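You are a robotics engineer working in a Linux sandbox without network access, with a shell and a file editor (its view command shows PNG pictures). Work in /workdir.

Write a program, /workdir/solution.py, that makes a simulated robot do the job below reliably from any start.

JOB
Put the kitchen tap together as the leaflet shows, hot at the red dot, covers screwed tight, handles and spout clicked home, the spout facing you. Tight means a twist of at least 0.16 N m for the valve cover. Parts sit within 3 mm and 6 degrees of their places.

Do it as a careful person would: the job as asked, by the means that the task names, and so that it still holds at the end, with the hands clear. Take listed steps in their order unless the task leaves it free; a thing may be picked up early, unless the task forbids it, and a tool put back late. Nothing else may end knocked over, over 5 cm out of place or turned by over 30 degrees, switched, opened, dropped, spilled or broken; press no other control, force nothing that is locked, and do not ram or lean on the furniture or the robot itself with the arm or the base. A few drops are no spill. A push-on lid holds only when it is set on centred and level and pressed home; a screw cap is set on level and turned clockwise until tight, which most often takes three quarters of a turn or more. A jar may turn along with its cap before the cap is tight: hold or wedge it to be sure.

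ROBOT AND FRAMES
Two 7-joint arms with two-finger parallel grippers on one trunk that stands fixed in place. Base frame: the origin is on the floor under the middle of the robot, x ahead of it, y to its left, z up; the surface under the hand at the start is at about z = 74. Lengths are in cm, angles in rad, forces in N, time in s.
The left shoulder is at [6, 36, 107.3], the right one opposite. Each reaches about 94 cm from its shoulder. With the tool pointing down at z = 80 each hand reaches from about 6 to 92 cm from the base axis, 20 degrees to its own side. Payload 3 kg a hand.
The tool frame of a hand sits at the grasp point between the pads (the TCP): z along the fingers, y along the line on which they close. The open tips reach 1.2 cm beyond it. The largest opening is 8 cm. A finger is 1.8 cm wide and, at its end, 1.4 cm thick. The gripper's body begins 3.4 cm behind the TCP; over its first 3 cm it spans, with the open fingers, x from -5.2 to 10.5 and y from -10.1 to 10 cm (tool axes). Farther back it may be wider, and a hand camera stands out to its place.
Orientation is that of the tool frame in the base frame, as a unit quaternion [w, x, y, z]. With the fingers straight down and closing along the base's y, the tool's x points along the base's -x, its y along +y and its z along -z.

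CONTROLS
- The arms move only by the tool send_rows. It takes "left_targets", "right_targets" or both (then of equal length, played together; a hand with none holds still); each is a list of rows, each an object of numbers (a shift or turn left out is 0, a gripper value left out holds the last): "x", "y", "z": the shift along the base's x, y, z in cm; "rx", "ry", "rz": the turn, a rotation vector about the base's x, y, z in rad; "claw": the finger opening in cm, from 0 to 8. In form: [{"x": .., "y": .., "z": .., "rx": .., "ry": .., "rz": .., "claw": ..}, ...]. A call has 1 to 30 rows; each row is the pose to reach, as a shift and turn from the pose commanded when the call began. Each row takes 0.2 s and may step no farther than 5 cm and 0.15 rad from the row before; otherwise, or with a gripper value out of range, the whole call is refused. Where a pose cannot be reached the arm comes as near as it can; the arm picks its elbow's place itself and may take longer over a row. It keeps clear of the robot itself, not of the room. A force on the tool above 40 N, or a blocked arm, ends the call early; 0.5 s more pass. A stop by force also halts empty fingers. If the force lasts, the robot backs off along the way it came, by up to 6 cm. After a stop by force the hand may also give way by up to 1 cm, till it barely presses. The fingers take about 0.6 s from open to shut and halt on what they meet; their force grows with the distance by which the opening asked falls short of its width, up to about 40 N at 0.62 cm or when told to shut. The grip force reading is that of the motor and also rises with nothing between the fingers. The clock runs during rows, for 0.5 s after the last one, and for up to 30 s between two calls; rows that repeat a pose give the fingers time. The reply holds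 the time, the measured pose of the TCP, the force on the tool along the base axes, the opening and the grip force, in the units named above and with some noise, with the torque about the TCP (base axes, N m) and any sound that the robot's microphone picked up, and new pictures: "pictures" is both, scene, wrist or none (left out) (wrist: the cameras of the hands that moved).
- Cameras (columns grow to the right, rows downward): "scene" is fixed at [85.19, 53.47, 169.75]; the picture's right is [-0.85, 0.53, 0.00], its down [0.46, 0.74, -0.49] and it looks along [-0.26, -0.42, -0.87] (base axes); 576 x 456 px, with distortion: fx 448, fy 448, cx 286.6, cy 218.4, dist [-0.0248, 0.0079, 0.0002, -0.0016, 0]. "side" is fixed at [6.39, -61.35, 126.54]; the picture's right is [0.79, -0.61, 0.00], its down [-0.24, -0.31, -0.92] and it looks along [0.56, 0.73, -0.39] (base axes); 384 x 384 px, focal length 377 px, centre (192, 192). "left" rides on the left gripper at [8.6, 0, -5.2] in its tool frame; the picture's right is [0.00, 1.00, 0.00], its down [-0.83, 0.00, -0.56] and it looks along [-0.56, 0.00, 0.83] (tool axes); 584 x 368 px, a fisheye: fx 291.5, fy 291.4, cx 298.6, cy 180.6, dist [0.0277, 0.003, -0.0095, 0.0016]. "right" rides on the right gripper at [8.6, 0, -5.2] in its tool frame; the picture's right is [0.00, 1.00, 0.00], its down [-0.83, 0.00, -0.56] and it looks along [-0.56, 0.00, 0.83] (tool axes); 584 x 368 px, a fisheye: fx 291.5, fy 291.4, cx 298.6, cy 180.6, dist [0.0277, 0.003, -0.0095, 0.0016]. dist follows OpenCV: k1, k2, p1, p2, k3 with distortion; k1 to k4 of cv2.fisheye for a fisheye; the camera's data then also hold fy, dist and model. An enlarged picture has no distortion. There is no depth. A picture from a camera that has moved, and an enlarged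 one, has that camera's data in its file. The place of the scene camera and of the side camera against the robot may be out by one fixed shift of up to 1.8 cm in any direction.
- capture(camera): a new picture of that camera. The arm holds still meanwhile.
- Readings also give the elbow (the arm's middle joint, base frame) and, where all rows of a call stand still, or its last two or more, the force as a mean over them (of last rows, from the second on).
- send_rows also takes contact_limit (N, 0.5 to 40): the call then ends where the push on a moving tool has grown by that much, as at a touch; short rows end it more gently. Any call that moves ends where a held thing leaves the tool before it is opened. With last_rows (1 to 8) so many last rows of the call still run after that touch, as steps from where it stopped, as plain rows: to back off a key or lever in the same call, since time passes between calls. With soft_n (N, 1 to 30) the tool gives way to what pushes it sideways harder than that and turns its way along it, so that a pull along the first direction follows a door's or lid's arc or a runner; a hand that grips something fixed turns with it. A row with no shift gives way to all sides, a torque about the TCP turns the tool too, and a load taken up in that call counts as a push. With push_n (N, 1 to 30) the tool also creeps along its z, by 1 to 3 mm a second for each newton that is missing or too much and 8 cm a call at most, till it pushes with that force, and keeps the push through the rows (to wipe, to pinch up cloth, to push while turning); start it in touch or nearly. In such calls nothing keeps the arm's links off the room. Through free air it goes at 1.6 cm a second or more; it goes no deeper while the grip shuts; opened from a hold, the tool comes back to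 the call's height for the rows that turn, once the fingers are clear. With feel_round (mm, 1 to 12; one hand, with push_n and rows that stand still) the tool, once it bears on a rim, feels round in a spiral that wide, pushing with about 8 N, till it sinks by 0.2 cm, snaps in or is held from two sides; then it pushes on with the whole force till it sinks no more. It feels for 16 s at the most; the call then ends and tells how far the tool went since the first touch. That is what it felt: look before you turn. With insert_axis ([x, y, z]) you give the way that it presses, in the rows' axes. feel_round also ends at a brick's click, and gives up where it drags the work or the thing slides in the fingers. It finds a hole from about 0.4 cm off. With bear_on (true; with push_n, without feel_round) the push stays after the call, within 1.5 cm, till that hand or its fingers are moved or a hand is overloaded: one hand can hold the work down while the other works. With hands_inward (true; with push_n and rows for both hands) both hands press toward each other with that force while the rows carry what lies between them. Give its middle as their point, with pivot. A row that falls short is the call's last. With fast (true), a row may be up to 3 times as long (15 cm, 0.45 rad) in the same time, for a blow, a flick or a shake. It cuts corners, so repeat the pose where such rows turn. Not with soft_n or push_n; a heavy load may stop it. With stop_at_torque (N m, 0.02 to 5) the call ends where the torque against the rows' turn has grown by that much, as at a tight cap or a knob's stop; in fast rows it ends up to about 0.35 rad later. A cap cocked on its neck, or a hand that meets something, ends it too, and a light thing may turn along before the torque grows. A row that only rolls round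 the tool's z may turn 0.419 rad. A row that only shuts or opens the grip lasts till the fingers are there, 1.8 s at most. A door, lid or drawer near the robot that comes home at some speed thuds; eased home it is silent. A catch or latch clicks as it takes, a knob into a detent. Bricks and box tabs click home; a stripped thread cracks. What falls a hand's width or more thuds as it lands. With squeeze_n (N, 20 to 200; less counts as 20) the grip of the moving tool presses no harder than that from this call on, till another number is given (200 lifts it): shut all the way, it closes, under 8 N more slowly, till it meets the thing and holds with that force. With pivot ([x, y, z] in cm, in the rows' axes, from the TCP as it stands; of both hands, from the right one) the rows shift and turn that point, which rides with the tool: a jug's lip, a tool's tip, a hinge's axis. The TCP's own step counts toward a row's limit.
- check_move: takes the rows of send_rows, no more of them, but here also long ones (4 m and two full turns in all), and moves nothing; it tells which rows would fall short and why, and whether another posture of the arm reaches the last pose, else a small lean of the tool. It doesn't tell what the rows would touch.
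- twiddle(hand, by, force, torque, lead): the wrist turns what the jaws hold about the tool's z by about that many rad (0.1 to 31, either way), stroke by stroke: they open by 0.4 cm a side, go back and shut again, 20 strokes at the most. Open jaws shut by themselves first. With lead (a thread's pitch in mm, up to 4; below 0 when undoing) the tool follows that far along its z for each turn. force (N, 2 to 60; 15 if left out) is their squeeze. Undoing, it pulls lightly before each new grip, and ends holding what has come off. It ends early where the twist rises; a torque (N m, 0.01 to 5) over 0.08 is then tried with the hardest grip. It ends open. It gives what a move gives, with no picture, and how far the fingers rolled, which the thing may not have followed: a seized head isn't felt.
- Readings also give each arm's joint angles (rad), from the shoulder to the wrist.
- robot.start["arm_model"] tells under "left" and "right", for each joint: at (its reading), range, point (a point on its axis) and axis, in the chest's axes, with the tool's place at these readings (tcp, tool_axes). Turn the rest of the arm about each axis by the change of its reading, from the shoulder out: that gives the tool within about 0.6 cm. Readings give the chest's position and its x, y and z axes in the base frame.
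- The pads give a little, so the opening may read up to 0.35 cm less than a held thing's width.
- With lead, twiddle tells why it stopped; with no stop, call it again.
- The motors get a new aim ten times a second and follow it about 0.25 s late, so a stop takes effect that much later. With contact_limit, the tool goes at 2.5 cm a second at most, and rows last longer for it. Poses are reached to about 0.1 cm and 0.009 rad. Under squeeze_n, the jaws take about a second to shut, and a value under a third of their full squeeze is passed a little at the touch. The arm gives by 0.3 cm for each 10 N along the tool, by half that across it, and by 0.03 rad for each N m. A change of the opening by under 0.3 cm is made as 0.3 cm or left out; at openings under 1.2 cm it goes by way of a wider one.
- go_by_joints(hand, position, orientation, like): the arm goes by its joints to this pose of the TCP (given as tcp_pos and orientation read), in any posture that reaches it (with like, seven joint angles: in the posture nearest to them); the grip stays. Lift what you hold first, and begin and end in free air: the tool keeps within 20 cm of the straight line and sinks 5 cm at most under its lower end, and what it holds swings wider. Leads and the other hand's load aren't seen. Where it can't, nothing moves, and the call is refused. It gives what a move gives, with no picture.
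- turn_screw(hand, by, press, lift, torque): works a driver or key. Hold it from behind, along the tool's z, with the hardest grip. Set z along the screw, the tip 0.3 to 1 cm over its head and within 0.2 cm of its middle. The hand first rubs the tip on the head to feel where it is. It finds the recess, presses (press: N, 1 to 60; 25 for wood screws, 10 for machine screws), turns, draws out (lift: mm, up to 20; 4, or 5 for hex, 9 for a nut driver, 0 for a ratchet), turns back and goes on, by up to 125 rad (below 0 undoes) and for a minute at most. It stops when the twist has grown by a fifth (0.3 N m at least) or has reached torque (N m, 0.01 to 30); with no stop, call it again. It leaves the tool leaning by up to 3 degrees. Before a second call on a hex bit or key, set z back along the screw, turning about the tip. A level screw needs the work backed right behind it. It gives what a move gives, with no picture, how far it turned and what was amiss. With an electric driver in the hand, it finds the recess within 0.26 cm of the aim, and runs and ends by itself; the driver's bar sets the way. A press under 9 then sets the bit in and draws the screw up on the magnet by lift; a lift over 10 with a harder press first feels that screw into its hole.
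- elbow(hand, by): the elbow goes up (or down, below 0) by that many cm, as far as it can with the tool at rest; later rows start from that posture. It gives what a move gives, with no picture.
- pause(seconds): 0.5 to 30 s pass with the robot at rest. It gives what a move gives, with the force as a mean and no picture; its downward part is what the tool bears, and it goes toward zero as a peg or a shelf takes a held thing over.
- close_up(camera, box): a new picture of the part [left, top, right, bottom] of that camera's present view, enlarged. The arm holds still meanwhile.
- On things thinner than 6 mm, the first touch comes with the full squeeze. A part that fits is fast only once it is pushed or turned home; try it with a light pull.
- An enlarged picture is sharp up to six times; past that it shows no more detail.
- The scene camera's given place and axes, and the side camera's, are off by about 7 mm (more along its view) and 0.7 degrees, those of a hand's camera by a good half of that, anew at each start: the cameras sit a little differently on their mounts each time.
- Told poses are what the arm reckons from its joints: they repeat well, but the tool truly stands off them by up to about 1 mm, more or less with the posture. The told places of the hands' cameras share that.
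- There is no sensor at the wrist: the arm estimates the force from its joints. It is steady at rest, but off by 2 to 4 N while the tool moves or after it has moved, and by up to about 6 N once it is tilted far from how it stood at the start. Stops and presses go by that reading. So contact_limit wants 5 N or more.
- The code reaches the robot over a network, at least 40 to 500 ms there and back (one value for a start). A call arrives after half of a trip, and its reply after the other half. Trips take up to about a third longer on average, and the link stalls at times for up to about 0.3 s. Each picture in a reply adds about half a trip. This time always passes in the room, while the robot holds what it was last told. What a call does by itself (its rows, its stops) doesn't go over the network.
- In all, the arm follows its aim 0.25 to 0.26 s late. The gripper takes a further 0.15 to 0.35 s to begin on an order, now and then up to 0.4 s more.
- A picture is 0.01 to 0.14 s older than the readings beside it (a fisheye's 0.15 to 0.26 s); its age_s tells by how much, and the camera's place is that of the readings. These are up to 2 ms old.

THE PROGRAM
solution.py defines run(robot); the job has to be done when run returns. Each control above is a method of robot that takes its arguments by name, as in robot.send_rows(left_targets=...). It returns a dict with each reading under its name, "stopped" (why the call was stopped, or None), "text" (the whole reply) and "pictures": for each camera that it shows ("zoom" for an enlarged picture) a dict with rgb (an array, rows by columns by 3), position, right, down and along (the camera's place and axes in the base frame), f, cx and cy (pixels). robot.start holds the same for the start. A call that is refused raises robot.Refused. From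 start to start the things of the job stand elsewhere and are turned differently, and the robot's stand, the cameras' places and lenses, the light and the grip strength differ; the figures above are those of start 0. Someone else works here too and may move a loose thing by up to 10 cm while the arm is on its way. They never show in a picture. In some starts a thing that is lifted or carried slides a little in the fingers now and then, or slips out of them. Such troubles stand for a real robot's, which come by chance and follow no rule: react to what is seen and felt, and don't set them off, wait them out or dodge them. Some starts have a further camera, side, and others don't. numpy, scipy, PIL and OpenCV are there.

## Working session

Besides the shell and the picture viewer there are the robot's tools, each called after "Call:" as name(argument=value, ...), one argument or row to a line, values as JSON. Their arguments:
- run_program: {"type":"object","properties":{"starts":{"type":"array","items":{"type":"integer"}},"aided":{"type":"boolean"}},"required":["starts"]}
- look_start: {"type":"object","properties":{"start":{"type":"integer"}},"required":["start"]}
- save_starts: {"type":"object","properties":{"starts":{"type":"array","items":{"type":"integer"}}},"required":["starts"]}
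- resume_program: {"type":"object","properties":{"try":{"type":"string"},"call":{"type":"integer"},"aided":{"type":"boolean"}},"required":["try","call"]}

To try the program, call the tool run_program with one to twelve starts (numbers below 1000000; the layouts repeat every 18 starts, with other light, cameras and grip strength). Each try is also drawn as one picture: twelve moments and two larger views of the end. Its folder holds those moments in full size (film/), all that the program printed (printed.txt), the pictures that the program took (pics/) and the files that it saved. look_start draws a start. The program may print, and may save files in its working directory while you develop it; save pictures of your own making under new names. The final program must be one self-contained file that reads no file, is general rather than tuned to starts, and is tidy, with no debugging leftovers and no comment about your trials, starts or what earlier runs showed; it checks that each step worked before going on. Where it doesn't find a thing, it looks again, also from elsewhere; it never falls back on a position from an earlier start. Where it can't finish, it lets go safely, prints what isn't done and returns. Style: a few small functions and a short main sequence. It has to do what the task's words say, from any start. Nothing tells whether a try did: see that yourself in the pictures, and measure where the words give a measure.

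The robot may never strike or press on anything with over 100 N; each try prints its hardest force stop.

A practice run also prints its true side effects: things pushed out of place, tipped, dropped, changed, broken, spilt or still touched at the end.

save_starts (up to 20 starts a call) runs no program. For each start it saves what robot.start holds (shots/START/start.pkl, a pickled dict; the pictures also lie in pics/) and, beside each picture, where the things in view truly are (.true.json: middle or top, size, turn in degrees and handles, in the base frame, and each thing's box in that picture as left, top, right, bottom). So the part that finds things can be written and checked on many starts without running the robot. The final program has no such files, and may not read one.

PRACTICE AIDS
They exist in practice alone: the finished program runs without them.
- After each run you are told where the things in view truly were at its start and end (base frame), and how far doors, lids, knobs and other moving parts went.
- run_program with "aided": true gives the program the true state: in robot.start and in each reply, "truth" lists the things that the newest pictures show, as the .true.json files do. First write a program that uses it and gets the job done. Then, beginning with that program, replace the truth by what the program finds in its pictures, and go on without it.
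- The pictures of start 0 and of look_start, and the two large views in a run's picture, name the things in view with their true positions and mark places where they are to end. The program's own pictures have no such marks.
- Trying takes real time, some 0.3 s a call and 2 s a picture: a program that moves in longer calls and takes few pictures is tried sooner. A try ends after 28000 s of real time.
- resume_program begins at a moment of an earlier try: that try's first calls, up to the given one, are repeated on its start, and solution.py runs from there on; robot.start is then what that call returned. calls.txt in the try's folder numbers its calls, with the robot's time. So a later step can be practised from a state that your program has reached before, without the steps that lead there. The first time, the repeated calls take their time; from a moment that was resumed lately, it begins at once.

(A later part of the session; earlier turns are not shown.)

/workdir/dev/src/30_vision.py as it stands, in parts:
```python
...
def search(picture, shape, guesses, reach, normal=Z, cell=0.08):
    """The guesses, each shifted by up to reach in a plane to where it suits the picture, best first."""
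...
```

```bash
cd /workdir; for s in 0 1 2; do echo == $s; grep -v -E '^   (fit|recognise|outline)' runs/014_start$s/log.txt | cut -c1-330; done
```

```text
== 0
SURVEY 0
  loose [('cover', '', 54.9, 43.4), ('handle', 'hot', 45.9, 3.1), ('valve', 'cold', 52.1, 29.0), ('handle', 'cold', 50.7, -12.4), ('cover', '', 71.8, 47.5), ('bush', '', 57.4, 22.6), ('spout', '', 69.7, -16.2), ('valve', 'hot', 79.9, 9.4)]
PLAN valve hot [79.89  9.36 74.    0.   19.68] ('left', array([79.89,  9.36, 77.5 , -0.03, -0.17,  0.  , -0.18]), array([64.54, 21.52, 85.9 , -0.09, -0.15,  0.  , -0.53])) cpu 0.7
  picked 2.16 [0.64 0.   3.42] [-0.17 -0.   -0.99]
  shift [ 0.02 -0.03  0.  ]
  load   2.16 [0.65 0.01 3.35] [-0.15 -0.   -0.99]
  push 8 left 0.14 off [-0.07  0.03] F [-0.7, 0.3, 1.3] stopped in row 29
   height valve 0.18 False 139.7
PLAN valve cold [52.12 29.01 74.    0.   33.18] ('left', array([52.12, 29.01, 77.5 , -0.  , -0.  ,  0.  , -0.99]), array([64.48,  6.52, 85.9 , -0.  ,  0.  ,  0.  , -1.57])) cpu 1.2
  picked 2.16 [-0.01 -0.    3.51] [-0.01  0.   -1.  ]
  shift [0.06 0.02 0.  ]
  load   2.16 [0.09 0.02 3.45] [-0.01  0.   -1.  ]
  push 8 left 0.12 off [-0.04  0.05] F [0.8, 1.4, 0.2] stopped in row 30
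   height valve 0.2 False 170.8
PLAN cover  [54.85 43.42 74.    0.   -0.08] ('left', array([54.85, 43.42, 76.  , -0.  , -0.  ,  0.  , -0.53]), array([64.54, 21.52, 85.8 , -0.  , -0.  ,  0.  , -1.05])) cpu 2.7
  picked 3.8 [-0.02  0.    2.  ] [ 0. -0. -1.]
  shift [ 0.09 -0.04  0.  ]
  load   3.8 [0.   0.09 1.95] [ 0.   -0.01 -1.  ]
  push 8 left 0.81 off [ 0.03 -0.01] F [0.7, 0.2, -0.1] stopped in row 27
  upright left [64.54 21.52 86.25 -0.   -0.    0.   -1.05] cpu 0.3
  # 127 twiddle 280.9 ['fingers rolled: 18.85', 'strokes: 7']
  # 128 twiddle 304.4 ['fingers rolled: 0.035', 'strokes: 2', 'stopped: the twist at the wrist rose to the torque asked for']
   height cover 0.03 False 307.2
SURVEY 1
  loose [('handle', 'hot', 45.9, 3.1), ('handle', 'cold', 50.7, -12.4), ('bush', '', 57.4, 22.6), ('spout', '', 69.7, -16.2), ('cover', '', 71.7, 47.6)]
PLAN cover  [71.71 47.57 74.    0.    0.02] ('left', array([71.71, 47.57, 76.  , -0.  , -0.  ,  0.  , -0.52]), array([64.48,  6.52, 85.8 , -0.  , -0.  ,  0.  , -1.31])) cpu 2.8
  picked 3.8 [-0.04  0.01  1.99] [-0. -0. -1.]
  shift [ 0.06 -0.07  0.  ]
  load   3.8 [0.09 0.1  1.96] [ 0. -0. -1.]
  push 8 left 0.83 off [-0.02  0.03] F [1.0, 0.1, -0.5] stopped in row 27
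  upright left [64.48  6.52 86.25 -0.   -0.    0.   -1.22] cpu 0.5
  # 175 twiddle 448.8 ['fingers rolled: 18.85', 'strokes: 7']
  # 176 twiddle 474.9 ['fingers rolled: 0.873', 'strokes: 2', 'stopped: the twist at the wrist rose to the torque asked for']
   height cover 0.02 False 477.7
PLAN handle hot [45.88  3.06 74.    0.   44.34] ('left', array([45.88,  3.06, 76.4 , -0.  ,  0.  ,  0.  , -1.58]), array([64.54, 21.52, 89.4 , -0.  , -0.  ,  0.  , -0.79])) cpu 0.8
  picked 2.68 [-0.01  0.02  2.41] [ 0.   -0.01 -1.  ]
  shift [0.01 0.   0.  ]
  load   2.68 [-0.06  0.08  2.36] [ 0.03 -0.01 -1.  ]
  push 8 left 0.18 off [ 0.07 -0.02] F [1.4, 0.3, 1.1] stopped in row 29
  # 196 send_rows 509.7 ['heard: snap']
  push 30 left 0.06 off [ 0.05 -0.01] F [1.3, 0.6, 0.6] stopped in row 19
   height handle -0.01 True 513.3
PLAN handle cold [ 50.67 -12.4   74.     0.    50.18] ('left', array([ 50.67, -12.4 ,  76.4 ,  -0.  ,  -0.  ,   0.  ,  -1.48]), array([64.48,  6.52, 89.4 , -0.  , -0.  ,  0.  , -0.79])) cpu 0.7
  picked 2.68 [0.02 0.01 2.47] [-0.01 -0.   -1.  ]
  shift [ 0.04 -0.02  0.  ]
  load   2.68 [0.04 0.03 2.4 ] [ 0.01  0.01 -1.  ]
  push 8 left 0.21 off [ 0.06 -0.01] F [0.0, 0.7, 1.2] stopped in row 28
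  # 216 send_rows 546.1 ['heard: snap']
  push 30 left 0.02 off [-0.02  0.01] F [0.0, 0.3, 1.6] stopped in row 21
   height handle 0.07 True 549.7
PLAN bush  [57.39 22.6  74.    0.   -0.  ] None cpu 3.3
PLAN bush  [57.39 22.6  74.    0.   -0.  ] ('left', array([57.39, 22.6 , 77.1 , -0.  , -0.17,  0.  , -0.  ]), array([45.98, 23.99, 77.1 , -0.15, -0.09,  0.  , -1.05])) cpu 2.5
  picked 3.24 [ 0.52 -0.    3.08] [-0.17  0.   -0.98]
  load   3.24 [0.6  0.1  3.05] [-0.18 -0.   -0.98]
  push 6 left 0.03 off [ 0.01 -0.01] F [0.6, -0.6, 1.2] stopped in row 19
PLAN bush  [ 45.98  23.99  74.     0.   -60.  ] ('left', array([45.98, 23.99, 77.1 , -0.  , -0.  ,  0.  , -1.05]), array([64.51, 14.02, 84.9 , -0.  , -0.  ,  0.  , -0.79])) cpu 4.2
  picked 3.24 [-0.03 -0.    3.08] [ 0.  0. -1.]
  shift [-0.01 -0.    0.  ]
  load   3.24 [-0.01  0.05  3.08] [ 0. -0. -1.]
  push 8 left 1.47 off [ 0.1  -0.01] F [-0.1, -1.0, -0.1] stopped in row 18
  upright left [64.51 14.02 85.92 -0.   -0.    0.   -0.87] cpu 0.6
  push 7 left 1.48 off [0.01 0.02] F [0.6, 0.4, 0.5] stopped in row 16
  push 30 left 0.01 off [0.02 0.02] F [-0.7, -0.6, 4.8] stopped in row 27
   height bush 0.16 False 633.8
PLAN spout  [  63.03   -6.59   75.25   90.   -176.35] ('right', array([ 63.82, -18.97,  75.64,   0.7 ,   0.04,  -0.  ,  -1.51]), array([64.51, 13.63, 94.3 ,  0.87, -0.  ,  0.  ,  1.57])) cpu 0.2
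  picked 2.16 [9.25 0.08 8.28] [-0.77 -0.01 -0.64]
  shift [ 0.12 -0.06  0.  ]
  load   2.16 [ 9.25 -0.08  8.11] [-0.78  0.   -0.63]
  push 8 left 0.08 off [-0.01  0.07] F [1.1, 0.8, 0.5] stopped in row 30
  # 284 send_rows 681.8 ['heard: snap']
  push 30 left -0.07 off [-0.2  -0.01] F [-1.0, -1.2, 0.9] stopped in row 18
   height spout 0.04 True 666.9
The tap is together.
cpu 49
== 1
SURVEY 0
  loose [('valve', 'cold', 51.5, 28.0), ('cover', '', 69.2, 28.0), ('cover', '', 84.9, 21.4), ('bush', '', 81.6, 7.4), ('valve', 'hot', 73.8, 22.3), ('handle', 'hot', 54.6, -29.0), ('handle', 'cold', 53.0, -41.9), ('spout', '', 75.2, -31.6)]
PLAN valve hot [73.82 22.31 74.    0.   40.15] ('left', array([73.82, 22.31, 77.5 , -0.  , -0.  ,  0.  , -0.87]), array([69.55,  1.54, 85.9 , -0.  , -0.  ,  0.  , -1.57])) cpu 0.4
  picked 2.18 [ 0.02 -0.02  3.58] [-0.  0. -1.]
  shift [-0.01  0.03  0.  ]
  load   2.18 [0.19 0.01 3.58] [-0.02  0.01 -1.  ]
  push 8 left 0.03 off [-0.01  0.07] F [1.9, 1.7, 0.6] stopped in row 30
   height valve 0.21 False 161.9
  upright left [69.55  1.54 86.72 -0.   -0.    0.   -1.22] cpu 0.5
  push 7 left 0.1 off [-0.02 -0.03] F [0.0, 1.7, 3.0] 
  push 30 left 0.1 off [ 0.07 -0.09] F [0.6, 1.3, 3.1] stopped in row 19
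   height valve 0.12 False 184.0
  # 93 check_move None ['right hand would fall short: row 3, 4, 5, 6, 7, 8 (row 3: the arm would meet the other arm; short by 21.1 cm and 0.244 rad; another posture of the arm reaches the last pose)']
PLAN valve cold [51.49 28.01 74.    0.   29.26] ('left', array([51.49, 28.01, 77.5 , -0.15, -0.09,  0.  , -1.06]), array([ 69.56, -13.46,  85.9 ,  -0.09,  -0.15,   0.  ,  -0.52])) cpu 0.9
  picked 2.19 [ 0.58 -0.02  3.5 ] [-0.18  0.   -0.98]
  shift [-0.    0.01  0.  ]
  load   2.19 [ 0.67 -0.08  3.34] [-0.15  0.02 -0.99]
  push 8 left 2.07 off [-0.07  0.07] F [0.1, 1.0, -0.1] stopped in row 12
  # 110 send_rows 218.3 ['the left tool went since the first touch: [-0.14, 0.02, -1.92]', 'stopped in row 2 (left hand): it sank and bears again, or is held from two sides; the commanded pose is now the measured one', 'STOP stopped in row 2 (left hand): it sank and bears again, or is held from two sides; the commanded pose is n
   height valve 0.18 False 222.4
PLAN cover  [69.17 27.94 74.    0.    0.01] ('left', array([69.17, 27.94, 76.  , -0.  , -0.  ,  0.  , -0.79]), array([69.55,  1.54, 85.8 , -0.  , -0.  ,  0.  , -1.31])) cpu 2.4
  picked 3.79 [-0.02 -0.    1.99] [-0.01  0.   -1.  ]
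  shift [-0.01 -0.08  0.  ]
  load   3.79 [0.03 0.02 1.95] [-0.    0.01 -1.  ]
  push 8 left 0.82 off [-0.03 -0.06] F [0.5, 0.6, 1.2] stopped in row 28
  upright left [69.55  1.54 86.25 -0.   -0.    0.   -1.22] cpu 0.5
  # 136 twiddle 337.0 ['fingers rolled: 18.675', 'strokes: 7']
  # 137 twiddle 363.4 ['fingers rolled: 0.785', 'strokes: 2', 'stopped: the twist at the wrist rose to the torque asked for']
   height cover 0.03 False 367.2
PLAN cover  [84.87 21.39 74.    0.   -0.01] ('left', array([84.87, 21.39, 76.  , -0.05, -0.17,  0.  , -0.26]), array([ 69.56, -13.46,  85.8 ,  -0.12,  -0.12,   0.  ,  -0.78])) cpu 1.2
  picked 3.71 [ 0.32 -0.    1.96] [-0.17  0.   -0.98]
  shift [ 0.08 -0.09  0.  ]
  load   3.71 [0.32 0.01 1.96] [-0.17 -0.   -0.98]
  push 8 left 0.83 off [ 0.02 -0.02] F [-0.6, 1.7, -0.1] stopped in row 28
  # 159 check_move None ['right hand would fall short: row 2, 3 (row 2: the arm would meet the other arm; short by 8.0 cm and 0.157 rad; no clear posture reaches the last pose from here)']
  # 160 check_move None ['right hand would fall short: row 2, 3 (row 2: the arm would meet the other arm; short by 8.1 cm and 0.175 rad; no clear posture reaches the last pose from here)']
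  # 161 check_move None ['right hand would fall short: row 2, 3 (row 2: the arm would meet the other arm; short by 8.1 cm and 0.122 rad; no clear posture reaches the last pose from here)']
  # 162 check_move None ['right hand would fall short: row 2, 3 (row 2: the arm would meet the other arm; short by 8.1 cm and 0.209 rad; no clear posture reaches the last pose from here)']
  # 163 check_move None ['right hand would fall short: row 2, 3 (row 2: the arm would meet the other arm; short by 9.1 cm and 0.105 rad; no clear posture reaches the last pose from here)']
  # 164 check_move None ['right hand would fall short: row 2, 3 (row 2: the arm would meet the other arm; short by 8.1 cm and 0.227 rad; no clear posture reaches the last pose from here)']
  # 165 check_move None ['right hand would fall short: row 2, 3 (row 2: the arm would meet the other arm; short by 9.1 cm and 0.07 rad; no clear posture reaches the last pose from here)']
  # 166 check_move None ['right hand would fall short: row 3, 4 (row 3: the arm would meet the other arm; short by 8.1 cm and 0.244 rad; no clear posture reaches the last pose from here)']
  # 167 check_move None ['right hand would fall short: row 2, 3 (row 2: the arm would meet the other arm; short by 8.6 cm and 0.052 rad; no clear posture reaches the last pose from here)']
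  # 168 check_move None ['right hand would fall short: row 3, 4 (row 3: the arm would meet the other arm; short by 8.7 cm and 0.297 rad; no clear posture reaches the last pose from here)']
  # 169 check_move None ['right hand would fall short: row 2, 3 (row 2: the arm would meet the other arm; short by 8.8 cm and 0.035 rad; no clear posture reaches the last pose from here)']
  # 170 check_move None ['right hand would fall short: row 3, 4 (row 3: the arm would meet the other arm; short by 8.5 cm and 0.314 rad; no clear posture reaches the last pose from here)']
  # 171 check_move None ['right hand would fall short: row 2, 3 (row 2: the arm would meet the other arm; short by 9.0 cm and 0.0 rad; no clear posture reaches the last pose from here)']
  # 172 check_move None ['right hand would fall short: row 3, 4 (row 3: the arm would meet the other arm; short by 9.3 cm and 0.367 rad; no clear posture reaches the last pose from here)']
  # 173 check_move None ['right hand would fall short: row 2, 3 (row 2: the arm would meet the other arm; short by 9.3 cm and 0.035 rad; no clear posture reaches the last pose from here)']
  # 174 check_move None ['right hand would fall short: row 4, 5 (row 4: the arm would meet the other arm; short by 9.6 cm and 0.419 rad; no clear posture reaches the last pose from here)']
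  # 175 check_move None ['right hand would fall short: row 2, 3 (row 2: the arm would meet the other arm; short by 8.4 cm and 0.052 rad; no clear posture reaches the last pose from here)']
  # 176 check_move None ['right hand would fall short: row 4, 5 (row 4: the arm would meet the other arm; short by 11.1 cm and 0.524 rad; no clear posture reaches the last pose from here)']
  # 177 check_move None ['right hand would fall short: row 2, 3 (row 2: the arm would meet the other arm; short by 8.6 cm and 0.087 rad; no clear posture reaches the last pose from here)']
  # 178 check_move None ['right hand would fall short: row 4, 5 (row 4: the arm would meet the other arm; short by 11.8 cm and 0.593 rad; no clear posture reaches the last pose from here)']
  # 179 check_move None ['right hand would fall short: row 2, 3 (row 2: the arm would meet the other arm; short by 8.8 cm and 0.105 rad; no clear posture reaches the last pose from here)']
  # 180 check_move None ['right hand would fall short: row 4, 5 (row 4: the arm would meet the other arm; short by 13.0 cm and 0.698 rad; no clear posture reaches the last pose from here; it does with the tool turned by [0.524']
  # 181 check_move None ['right hand would fall short: row 2, 3 (row 2: the arm would meet the other arm; short by 9.0 cm and 0.14 rad; no clear posture reaches the last pose from here)']
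  # 182 check_move None ['right hand would fall short: row 4, 5 (row 4: the arm would meet the other arm; short by 12.8 cm and 0.716 rad; no clear posture reaches the last pose from here; it does with the tool turned by [0.524']
  # 183 check_move None ['right hand would fall short: row 2, 3 (row 2: the arm would meet the other arm; short by 9.3 cm and 0.175 rad; no clear posture reaches the last pose from here)']
Stopped: no hand gets down on the cover. Not done: cold cover, hot handle, cold handle, middle bush, middle spout
cpu 26
== 2
SURVEY 0
  loose [('cover', '', 57.7, 38.1), ('bush', '', 53.3, -3.4), ('handle', 'hot', 51.1, -13.9), ('cover', '', 71.0, 29.7), ('valve', 'hot', 64.7, 27.7), ('valve', 'cold', 78.6, 32.5), ('handle', 'cold', 47.0, -25.1), ('spout', '', 72.8, -31.1)]
PLAN valve hot [64.73 27.69 74.    0.   -5.23] ('left', array([64.73, 27.69, 77.5 , -0.  , -0.  ,  0.  , -0.61]), array([64.57,  6.44, 85.9 , -0.  , -0.  ,  0.  , -1.57])) cpu 0.9
  picked 2.18 [0.03 0.01 3.51] [-0. -0. -1.]
  # 76 send_rows 131.8 ['heard: thud', 'STOP stopped in row 6 (left hand): the held thing left the tool; the commanded pose is now the measured one']
Trying again: the left arm did not get there (stopped in row 6 (left hand): the held thing left the tool; the commanded pose is now the measured one).
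SURVEY 1
  loose [('cover', '', 57.7, 38.1), ('bush', '', 53.3, -3.4), ('handle', 'hot', 51.1, -13.9), ('cover', '', 71.0, 29.7), ('valve', 'cold', 78.6, 32.5), ('handle', 'cold', 47.0, -25.1), ('spout', '', 72.8, -31.1)]
SURVEY 2
  loose [('cover', '', 57.7, 38.1), ('bush', '', 53.3, -3.4), ('handle', 'hot', 51.1, -13.9), ('cover', '', 71.0, 29.7), ('valve', 'cold', 78.6, 32.5), ('handle', 'cold', 47.0, -25.1), ('spout', '', 72.8, -31.1)]
SURVEY 3
  loose [('cover', '', 57.7, 38.1), ('bush', '', 53.3, -3.4), ('handle', 'hot', 51.1, -13.9), ('cover', '', 71.0, 29.7), ('valve', 'cold', 78.6, 32.5), ('handle', 'cold', 47.0, -25.1), ('spout', '', 72.8, -31.1)]
SURVEY 4
  loose [('cover', '', 57.7, 38.1), ('bush', '', 53.3, -3.4), ('handle', 'hot', 51.1, -13.9), ('cover', '', 71.0, 29.7), ('valve', 'cold', 78.6, 32.5), ('handle', 'cold', 47.0, -25.1), ('spout', '', 72.8, -31.1)]
SURVEY 5
  loose [('cover', '', 57.7, 38.1), ('bush', '', 53.3, -3.4), ('handle', 'hot', 51.1, -13.9), ('cover', '', 71.0, 29.7), ('valve', 'cold', 78.6, 32.5), ('handle', 'cold', 47.0, -25.1), ('spout', '', 72.8, -31.1)]
Trying again: no valve is to be seen.
SURVEY 1
  loose [('cover', '', 57.7, 38.1), ('bush', '', 53.3, -3.4), ('handle', 'hot', 51.1, -13.9), ('cover', '', 71.0, 29.7), ('valve', 'cold', 78.6, 32.5), ('handle', 'cold', 47.0, -25.1), ('spout', '', 72.8, -31.1)]
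SURVEY 2
  loose [('cover', '', 57.7, 38.1), ('bush', '', 53.3, -3.4), ('handle', 'hot', 51.1, -13.9), ('cover', '', 71.0, 29.7), ('valve', 'cold', 78.6, 32.5), ('handle', 'cold', 47.0, -25.1), ('spout', '', 72.8, -31.1)]
SURVEY 3
  loose [('cover', '', 57.7, 38.1), ('bush', '', 53.3, -3.4), ('handle', 'hot', 51.1, -13.9), ('cover', '', 71.0, 29.7), ('valve', 'cold', 78.6, 32.5), ('handle', 'cold', 47.0, -25.1), ('spout', '', 72.8, -31.1)]
SURVEY 4
  loose [('cover', '', 57.7, 38.1), ('bush', '', 53.3, -3.4), ('handle', 'hot', 51.1, -13.9), ('cover', '', 71.0, 29.7), ('valve', 'cold', 78.6, 32.5), ('handle', 'cold', 47.0, -25.1), ('spout', '', 72.8, -31.1)]
SURVEY 5
  loose [('cover', '', 57.7, 38.1), ('bush', '', 53.3, -3.4), ('handle', 'hot', 51.1, -13.9), ('cover', '', 71.0, 29.7), ('valve', 'cold', 78.6, 32.5), ('handle', 'cold', 47.0, -25.1), ('spout', '', 72.8, -31.1)]
Trying again: no valve is to be seen.
SURVEY 1
  loose [('cover', '', 57.7, 38.1), ('bush', '', 53.3, -3.4), ('handle', 'hot', 51.1, -13.9), ('cover', '', 71.0, 29.7), ('valve', 'cold', 78.6, 32.5), ('handle', 'cold', 47.0, -25.1), ('spout', '', 72.8, -31.1)]
SURVEY 2
  loose [('cover', '', 57.7, 38.1), ('bush', '', 53.3, -3.4), ('handle', 'hot', 51.1, -13.9), ('cover', '', 71.0, 29.7), ('valve', 'cold', 78.6, 32.5), ('handle', 'cold', 47.0, -25.1), ('spout', '', 72.8, -31.1)]
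SURVEY 3
  loose [('cover', '', 57.7, 38.1), ('bush', '', 53.3, -3.4), ('handle', 'hot', 51.1, -13.9), ('cover', '', 71.0, 29.7), ('valve', 'cold', 78.6, 32.5), ('handle', 'cold', 47.0, -25.1), ('spout', '', 72.8, -31.1)]
SURVEY 4
  loose [('cover', '', 57.7, 38.1), ('bush', '', 53.3, -3.4), ('handle', 'hot', 51.1, -13.9), ('cover', '', 71.0, 29.7), ('valve', 'cold', 78.6, 32.5), ('handle', 'cold', 47.0, -25.1), ('spout', '', 72.8, -31.1)]
SURVEY 5
  loose [('cover', '', 57.7, 38.1), ('bush', '', 53.3, -3.4), ('handle', 'hot', 51.1, -13.9), ('cover', '', 71.0, 29.7), ('valve', 'cold', 78.6, 32.5), ('handle', 'cold', 47.0, -25.1), ('spout', '', 72.8, -31.1)]
Trying again: no valve is to be seen.
SURVEY 1
  loose [('cover', '', 57.7, 38.1), ('bush', '', 53.3, -3.4), ('handle', 'hot', 51.1, -13.9), ('cover', '', 71.0, 29.7), ('valve', 'cold', 78.6, 32.5), ('handle', 'cold', 47.0, -25.1), ('spout', '', 72.8, -31.1)]
SURVEY 2
  loose [('cover', '', 57.7, 38.1), ('bush', '', 53.3, -3.4), ('handle', 'hot', 51.1, -13.9), ('cover', '', 71.0, 29.7), ('valve', 'cold', 78.6, 32.5), ('handle', 'cold', 47.0, -25.1), ('spout', '', 72.8, -31.1)]
SURVEY 3
  loose [('cover', '', 57.7, 38.1), ('bush', '', 53.3, -3.4), ('handle', 'hot', 51.1, -13.9), ('cover', '', 71.0, 29.7), ('valve', 'cold', 78.6, 32.5), ('handle', 'cold', 47.0, -25.1), ('spout', '', 72.8, -31.1)]
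SURVEY 4
  loose [('cover', '', 57.7, 38.1), ('bush', '', 53.3, -3.4), ('handle', 'hot', 51.1, -13.9), ('cover', '', 71.0, 29.7), ('valve', 'cold', 78.6, 32.5), ('handle', 'cold', 47.0, -25.1), ('spout', '', 72.8, -31.1)]
SURVEY 5
  loose [('cover', '', 57.7, 38.1), ('bush', '', 53.3, -3.4), ('handle', 'hot', 51.1, -13.9), ('cover', '', 71.0, 29.7), ('valve', 'cold', 78.6, 32.5), ('handle', 'cold', 47.0, -25.1), ('spout', '', 72.8, -31.1)]
Trying again: no valve is to be seen.
SURVEY 1
  loose [('cover', '', 57.7, 38.1), ('bush', '', 53.3, -3.4), ('handle', 'hot', 51.1, -13.9), ('cover', '', 71.0, 29.7), ('valve', 'cold', 78.6, 32.5), ('handle', 'cold', 47.0, -25.1), ('spout', '', 72.8, -31.1)]
SURVEY 2
  loose [('cover', '', 57.7, 38.1), ('bush', '', 53.3, -3.4), ('handle', 'hot', 51.1, -13.9), ('cover', '', 71.0, 29.7), ('valve', 'cold', 78.6, 32.5), ('handle', 'cold', 47.0, -25.1), ('spout', '', 72.8, -31.1)]
SURVEY 3
  loose [('cover', '', 57.7, 38.1), ('bush', '', 53.3, -3.4), ('handle', 'hot', 51.1, -13.9), ('cover', '', 71.0, 29.7), ('valve', 'cold', 78.6, 32.5), ('handle', 'cold', 47.0, -25.1), ('spout', '', 72.8, -31.1)]
SURVEY 4
  loose [('cover', '', 57.7, 38.1), ('bush', '', 53.3, -3.4), ('handle', 'hot', 51.1, -13.9), ('cover', '', 71.0, 29.7), ('valve', 'cold', 78.6, 32.5), ('handle', 'cold', 47.0, -25.1), ('spout', '', 72.8, -31.1)]
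SURVEY 5
  loose [('cover', '', 57.7, 38.1), ('bush', '', 53.3, -3.4), ('handle', 'hot', 51.1, -13.9), ('cover', '', 71.0, 29.7), ('valve', 'cold', 78.6, 32.5), ('handle', 'cold', 47.0, -25.1), ('spout', '', 72.8, -31.1)]
Trying again: no valve is to be seen.
Stopped: the valve could not be brought to its place. Not done: hot valve, cold valve, hot cover, cold cover, hot handle, cold handle, middle bush, middle spout
cpu 156
```

```bash
cd /workdir; grep -E 'recognise' runs/014_start2/log.txt | sed -n 9,40p | cut -c1-130; sed -n 70,78p runs/014_start2/calls.txt; cat > dev/lg.py <<'E'
import sys,glob,re
for d in sorted(glob.glob(f'/workdir/runs/{sys.argv[1]}')):
    print('==',d[14:]);last=None;n=0
    for l in open(d+'/log.txt'):
        if len(sys.argv)>2:
            if not re.search(sys.argv[2],l): continue
        elif re.match(r'   (fit|recognise|outline)|  (shift|loose|upright)',l): continue
        l=re.sub(r'\s+',' ',l.replace('array(','').replace('])',']').replace('the commanded pose is now the measured one',''))
        if l!=last: print(l[:230])
        last=l;n+=1
        if n>110: print('...');break
E
```

```text
   recognise 51 False 1.1 ('spout', '', array([  66.35,  -21.4 ,   75.25,   90.  , -177.43])) cpu 0.7
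   recognise 55 True 0.16 ('valve', 'hot', array([62.98, 15.37, 74.  ,  0.  , 40.61])) cpu 0.6
   recognise 56 False 0.18 ('bush', '', array([62.38, 15.87, 75.33, 80.21, 23.07])) cpu 1.1
   recognise 57 True 0.11 ('handle', '', array([62.25, 12.39, 74.  ,  0.  , 14.7 ])) cpu 0.5
   recognise 58 False 0.43 ('valve', 'hot', array([ 64.09,  15.2 ,  74.93,  85.94, -72.22])) cpu 0.8
   recognise 59 True 0.18 ('handle', '', array([87.82, 26.13, 74.  ,  0.  , -0.95])) cpu 0.5
   recognise 60 False 0.31 ('cover', '', array([ 88.96,  26.59,  75.87,  90.  , 179.02])) cpu 0.7
   recognise 61 True 0.22 ('valve', 'hot', array([63.76, 15.16, 74.  ,  0.  , 51.96])) cpu 0.6
   recognise 62 False 0.47 ('valve', '', array([ 63.99,  15.17,  74.93,  85.94, -71.83])) cpu 1.1
   recognise 64 True 0.14 ('cover', '', array([60.74, 12.88, 74.  ,  0.  , -2.27])) cpu 0.6
   recognise 65 False 0.38 ('valve', 'hot', array([ 64.16,  15.16,  74.93,  85.94, -75.32])) cpu 1.2
   recognise 66 True 0.13 ('handle', 'cold', array([61.37, 12.73, 74.  ,  0.  , -6.51])) cpu 0.5
   recognise 67 False 0.31 ('bush', '', array([  62.21,   14.21,   75.33,   80.21, -179.98])) cpu 1.0
   recognise 68 True 0.08 ('handle', '', array([92.21, 25.77, 74.  ,  0.  , 78.2 ])) cpu 0.5
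   recognise 69 False 0.23 ('bush', '', array([ 91.29,  26.93,  75.33,  80.21, -16.34])) cpu 0.8
   recognise 71 True 0.15 ('handle', '', array([60.37, 12.67, 74.  ,  0.  ,  2.  ])) cpu 0.7
   recognise 72 False 0.49 ('valve', 'hot', array([ 64.16,  15.18,  74.93,  85.94, -72.06])) cpu 1.2
   recognise 73 True 0.22 ('valve', 'hot', array([63.07, 15.2 , 74.  ,  0.  , 44.26])) cpu 0.5
   recognise 74 False 0.24 ('cover', '', array([  63.2 ,   13.46,   75.87,   90.  , -170.4 ])) cpu 0.9
   recognise 75 True 0.19 ('handle', 'hot', array([60.73, 13.39, 74.  ,  0.  , 28.4 ])) cpu 0.6
   recognise 76 False 0.11 ('bush', '', array([ 58.8 ,  12.64,  75.33,  80.21, -14.51])) cpu 1.1
   recognise 78 True 0.12 ('cover', '', array([60.82, 13.  , 74.  ,  0.  , -8.64])) cpu 0.6
   recognise 79 False 0.41 ('valve', 'hot', array([ 64.09,  15.23,  74.93,  85.94, -72.1 ])) cpu 1.0
   recognise 80 True 0.21 ('handle', '', array([87.83, 26.19, 74.  ,  0.  , -0.71])) cpu 0.5
   recognise 81 False 0.28 ('cover', '', array([87.98, 29.26, 75.87, 90.  , -0.86])) cpu 1.0
   recognise 82 True 0.25 ('valve', 'hot', array([63.63, 15.11, 74.  ,  0.  , 51.4 ])) cpu 0.5
   recognise 83 False 0.34 ('valve', '', array([ 64.01,  15.12,  74.93,  85.94, -76.12])) cpu 1.0
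   recognise 85 True 0.19 ('handle', '', array([60.8 , 16.08, 74.  ,  0.  , 27.72])) cpu 0.3
   recognise 86 False 0.37 ('valve', 'hot', array([ 64.15,  15.15,  74.93,  85.94, -75.42])) cpu 0.6
   recognise 87 True 0.15 ('valve', 'hot', array([63.7 , 14.74, 74.  ,  0.  , 46.54])) cpu 0.6
   recognise 88 False 0.33 ('bush', '', array([  62.69,   14.17,   75.33,   80.21, -179.93])) cpu 1.0
   recognise 89 True 0.11 ('handle', '', array([90.81, 26.07, 74.  ,  0.  , 84.68])) cpu 0.6
70 120.3 s close_up
71 123.4 s send_rows
72 123.6 s close_up
73 126.9 s send_rows
74 128.2 s send_rows
75 130.1 s send_rows
76 131.8 s send_rows
77 133.3 s send_rows
78 135.2 s send_rows
```

```bash
cd /workdir; wc -l dev/src/*.py; cat dev/src/10_geometry.py dev/src/20_parts.py
```

```text
  169 dev/src/10_geometry.py
  111 dev/src/20_parts.py
  220 dev/src/30_vision.py
  139 dev/src/40_arm.py
  211 dev/src/50_bench.py
   77 dev/src/60_plan.py
  308 dev/src/70_steps.py
 1235 total
"""Assemble the kitchen tap: valves, covers, handles, bush and spout, in the leaflet's order.

Lengths are in cm. A pose is a 4 x 4 matrix. A part's frame has its origin at the foot and z along its axis;
the tap's frame lies on the table under the middle socket, with x pointing away from the robot.
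"""
from dataclasses import dataclass
from functools import cached_property
from itertools import product

import cv2
import numpy as np
from scipy.optimize import least_squares
from scipy.spatial.transform import Rotation

TABLE = 74.0
X, Y, Z = np.eye(3)


class Trouble(Exception):
    """A step did not work."""


# ---------------------------------------------------------------- poses

def pose(at=(0, 0, 0), turn=(0, 0, 0)):
    T = np.eye(4)
    T[:3, :3], T[:3, 3] = cv2.Rodrigues(np.array(turn, float))[0], at
    return T


def spin(angle):
    return pose(turn=angle * Z)


def raised(T, height):
    return pose(height * Z) @ T


def apply(T, points):
    return np.asarray(points, float) @ T[:3, :3].T + T[:3, 3]


def inv(T):
    return np.linalg.inv(T)


def rotvec(T):
    return Rotation.from_matrix(T[:3, :3]).as_rotvec()


def norm(v):
    return np.linalg.norm(v, axis=-1)


def unit(v):
    return v / np.maximum(norm(v), 1e-9)[..., None]


def angle(u, v):
    return np.arccos(np.clip(u @ v, -1, 1))


def bearing(v):
    return np.arctan2(v[1], v[0])


def wrap(a):
    return (a + np.pi) % (2 * np.pi) - np.pi


def turns(n):
    return np.arange(n) * 2 * np.pi / n


def distance_to_segment(points, a, b):
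    along = np.clip((points - a) @ (b - a) / ((b - a) @ (b - a)), 0, 1)
    return norm(points - a - np.outer(along, b - a))


# ---------------------------------------------------------------- shapes

@dataclass
class Rod:
    """A cylinder from a to b. rims names the ends that show as circles; sides, whether its flanks show."""
    a: np.ndarray
    b: np.ndarray
    r: float
    bore: float = 0.0
    rims: str = "ab"
    sides: bool = True

    def ring(self, centre, r, step=0.2):
        axis = unit(self.b - self.a)
        u = unit(np.cross(axis, X if abs(axis[0]) < 0.9 else Y))
        t = turns(max(8, int(2 * np.pi * r / step)))[:, None]
        out = np.cos(t) * u + np.sin(t) * np.cross(axis, u)
        return centre + r * out, np.cross(axis, out)

    def surface(self):
        centres = np.linspace(self.a, self.b, int(norm(self.b - self.a)) + 2)
        return np.vstack([self.ring(centre, self.r, 0.7)[0] for centre in centres])

    def hides(self, points, eye):
        """Which of the points lie in or behind this rod."""
        length = norm(self.b - self.a)
        axis, p, d = (self.b - self.a) / length, points - self.a, unit(eye - points)
        pz, dz = p @ axis, d @ axis + 1e-9
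        p, d = p - np.outer(pz, axis), d - np.outer(dz, axis)
        dd = (d * d).sum(1) + 1e-9
        middle = -(p * d).sum(1) / dd
        half = np.sqrt(np.maximum(middle ** 2 - ((p * p).sum(1) - (self.r - 0.03) ** 2) / dd, 0))
        ends = np.sort([(0.02 - pz) / dz, (length - 0.02 - pz) / dz], axis=0)
        return np.maximum(np.maximum(middle - half, ends[0]), 0) < np.minimum(middle + half, ends[1])


def upright(r, z0, z1, x=0.0, y=0.0, **looks):
    return Rod(np.array([x, y, z0]), np.array([x, y, z1]), r, **looks)


def line(a, b, step=0.2):
    """Points and tangents from a to b."""
    n = max(1, round(norm(b - a) / step))
    return a + np.outer((np.arange(n) + 0.5) / n, b - a), np.tile(unit(b - a), (n, 1))


def polygon(corners):
    corners = np.array(corners, float)
    return list(zip(corners, np.roll(corners, 1, axis=0)))


def rectangle(x, y, z=0.0):
    return polygon([(-x, -y, z), (x, -y, z), (x, y, z), (-x, y, z)])


def block(low, high, step=1.0):
    """Points on the faces of a box."""
    grid = np.array(list(product(*(np.linspace(a, b, int((b - a) / step) + 2) for a, b in zip(low, high)))))
    return grid[np.any((grid == low) | (grid == high), axis=1)]


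class Shape:
    """A rigid thing made of rods and convex blocks, with further straight edges."""

    def __init__(self, rods=(), edges=(), blocks=()):
        self.rods = list(rods)
        self.pieces = [rod.surface() for rod in rods] + list(blocks)
        self.cloud = np.vstack(self.pieces)
        self.middle = (self.cloud.min(0) + self.cloud.max(0)) / 2
        self.radius = norm(self.cloud - self.middle).max()
        self.creases = [line(a, b) for a, b in edges]
        for rod in rods:
            self.creases += [rod.ring(getattr(rod, end), r) for end in rod.rims for r in (rod.r, rod.bore) if r]

    def outline(self, T, eye):
        """Points and tangents, in the thing's frame, of the edges that an eye sees with the thing at T."""
        eye, pieces = apply(inv(T), eye), list(self.creases)
        for rod in self.rods:
            axis = unit(rod.b - rod.a)
            across = np.cross(axis, eye - rod.a)
            ratio = rod.r / max(norm(across), 1e-6)
            if rod.sides and ratio < 0.3:
                side, near = unit(across), np.cross(unit(across), axis)
                for shift in (ratio * near + sign * np.sqrt(1 - ratio ** 2) * side for sign in (1, -1)):
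                    pieces.append(line(rod.a + rod.r * shift, rod.b + rod.r * shift))
        points, tangents = (np.vstack(column) for column in zip(*pieces))
        seen = ~np.any([rod.hides(points, eye) for rod in self.rods], axis=0)
        return points[seen], tangents[seen]


# ---------------------------------------------------------------- the things on the table

POST_Y, DOT_X, BOARD_TOP = 7.5, -4.1, 3.8
PLAIN = dict(rims="", sides=False)


def post(y):
    return [upright(1.9, 4.6, 9.8, y=y, rims="b", sides=False), upright(1.36, 9.8, 10.6, y=y, bore=1.03, rims="b")]


def tap_shape():
    rods = SOCKET.rods + [Rod(6.3 * Z - POST_Y * Y, 6.3 * Z + POST_Y * Y, 1.2, **PLAIN)]
    for y in (POST_Y, -POST_Y):
        dot = upright(0.7, BOARD_TOP - 0.1, BOARD_TOP, DOT_X, y, rims="b", sides=False)
        rods += post(y) + [dot, upright(2.6, BOARD_TOP, 4.6, y=y, **PLAIN)]
    return Shape(rods, rectangle(5.5, 13, BOARD_TOP), [block((-5.5, -13, 0), (5.5, 13, BOARD_TOP))])


def valve_shape(**body):
    rods = [upright(0.7, 0, 0.3, **PLAIN), upright(0.95, 0.3, 2.2, **body), upright(1.1, 2.2, 3.0, **PLAIN),
            upright(0.95, 3.0, 3.1, rims="b", sides=False), upright(0.39, 3.1, 4.0, rims=""), *STEM.rods]
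    hexagons = [polygon([apply(spin(a), [1.3, 0, z]) for a in turns(6)]) for z in (2.2, 3.0)]
    return Shape(rods, sum(hexagons, []))


def handle_shape():
    rods = [upright(1.1, 0, 2.9, **PLAIN), upright(0.9, 2.9, 3.1, rims="b", sides=False)]
    for out in (X, Y, -X, -Y):
        rods += [Rod(2.25 * Z + 1.1 * out, 2.25 * Z + 2.1 * out, 0.39, rims=""),
                 Rod(2.25 * Z + 2.2 * out, 2.25 * Z + 2.75 * out, 0.47, rims=""),
                 Rod(2.25 * Z + 2.75 * out, 2.25 * Z + 2.9 * out, 0.27, rims="b", sides=False)]
    return Shape(rods)


def spout_shape():
    bend = [np.array([6 * np.cos(a) - 6, 0, 13 + 6 * np.sin(a)]) for a in np.linspace(0, np.pi, 11)]
    rods = SPIGOT.rods + [upright(1.1, 4, 13, rims=""), upright(1.1, 11.9, 13, x=-12, rims=""),
                          upright(1.25, 10.4, 11.9, x=-12)]
    return Shape(rods + [Rod(a, b, 1.1, rims="") for a, b in zip(bend, bend[1:])])


POST = Shape(post(0))
STEM = Shape([upright(0.39, 4.0, 5.75, rims=""), upright(0.26, 5.75, 6.1, rims="b", sides=False)])
SOCKET = Shape([upright(2.0, 4.6, 9.8, bore=1.4, rims="b", sides=False)])
SPIGOT = Shape([upright(1.0, 0.25, 2.8, rims="a"), upright(0.8, 0, 0.25, rims="a", sides=False), upright(1.25, 2.8, 4)])
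VALVE_HEAD = valve_shape(**PLAIN)
FLANGE = Shape([upright(1.7, 2, 2.9, bore=1.06, rims="b")])
COLLAR = Shape([upright(1.25, 2.8, 4), upright(1.1, 4, 6, rims="")])
TAP = tap_shape()
RACK = Shape(blocks=[block((-7.6, -2.9, 0), (7.6, 2.9, 1.3))])
PAGE = pose((6.75, 0, 13.25), -1.1 * Y)
LEAFLET = Shape(blocks=[np.vstack([apply(PAGE, block((-14.9, -21, -0.1), (14.9, 21, 0), 1.4)),
                                   block((18, -21, 0), (19.3, 21, 10), 3)])])


@dataclass(eq=False)
class Kind:
    """A kind of part, how it is held, and how it sits in the tap."""
    name: str
    shape: Shape
    alike: int            # in how many turns about its axis it looks the same
    grip: float           # height of the grip over its foot
    width: float          # opening of the jaws on it
    gape: float           # opening of the jaws round it
    seat: float           # height of its foot over the table when it is home
    depth: float          # how far it sinks from the first possible touch until it is home
    fallen: tuple         # tilts in which it may lie on the table
    jaws: float = 0.0     # direction in which the jaws close on it
    mark: tuple = ()      # radius and height of its coloured ring
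    clarity: float = 0.9  # how much of its outline shows in a picture

    def rests(self, standing):
        """Poses in which it may stand, or else lie, on the table."""
        if standing:
            poses = [spin(a) for a in np.arange(0, 2 * np.pi / self.alike, 0.27) if self.alike > 1]
        else:
            poses = [spin(a) @ pose(turn=tilt) for tilt in self.fallen for a in turns(24)]
        return [raised(T, TABLE - apply(T, self.shape.cloud)[:, 2].min()) for T in poses]


VALVE = Kind("valve", valve_shape(rims="a"), alike=6, grip=3.5, width=2.2, gape=4.4, seat=8.4, depth=2.2,
             fallen=(1.5 * X, 1.8 * X), mark=(0.7, 3.1))
COVER = Kind("cover", Shape([upright(1.9, 0, 2.6, bore=0.51)]), alike=24, grip=2.0, width=3.75, gape=5.6, seat=9.8,
             depth=4.3, fallen=(np.pi / 2 * X,))
HANDLE = Kind("handle", handle_shape(), alike=4, grip=2.4, width=2.7, gape=5.0, seat=13.0, depth=1.5,
              fallen=(), jaws=np.pi / 4, mark=(0.6, 3.1), clarity=0.55)
BUSH = Kind("bush", Shape([upright(1.35, 0, 2, rims="a"), upright(1.7, 2, 2.9, bore=1.06)]), alike=24, grip=3.1,
            width=3.3, gape=5.2, seat=7.8, depth=2.0, fallen=(1.4 * X,))
SPOUT = Kind("spout", spout_shape(), alike=1, grip=12.4, width=2.2, gape=5.0, seat=7.9, depth=2.8,
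             fallen=(np.pi / 2 * X, -np.pi / 2 * X), clarity=0.5)
KINDS = (VALVE, COVER, HANDLE, BUSH, SPOUT)


@dataclass(eq=False)
class Part:
    kind: Kind
    pose: np.ndarray
    colour: str = ""

    @property
    def middle(self):
        return apply(self.pose, self.kind.shape.middle)

    @property
    def cloud(self):
        return apply(self.pose, self.kind.shape.cloud)

    def overlaps(self, other):
        return norm(self.cloud[:, None] - other.cloud).min() < 0.6 and norm(self.cloud - other.middle).min() < 1.5
```

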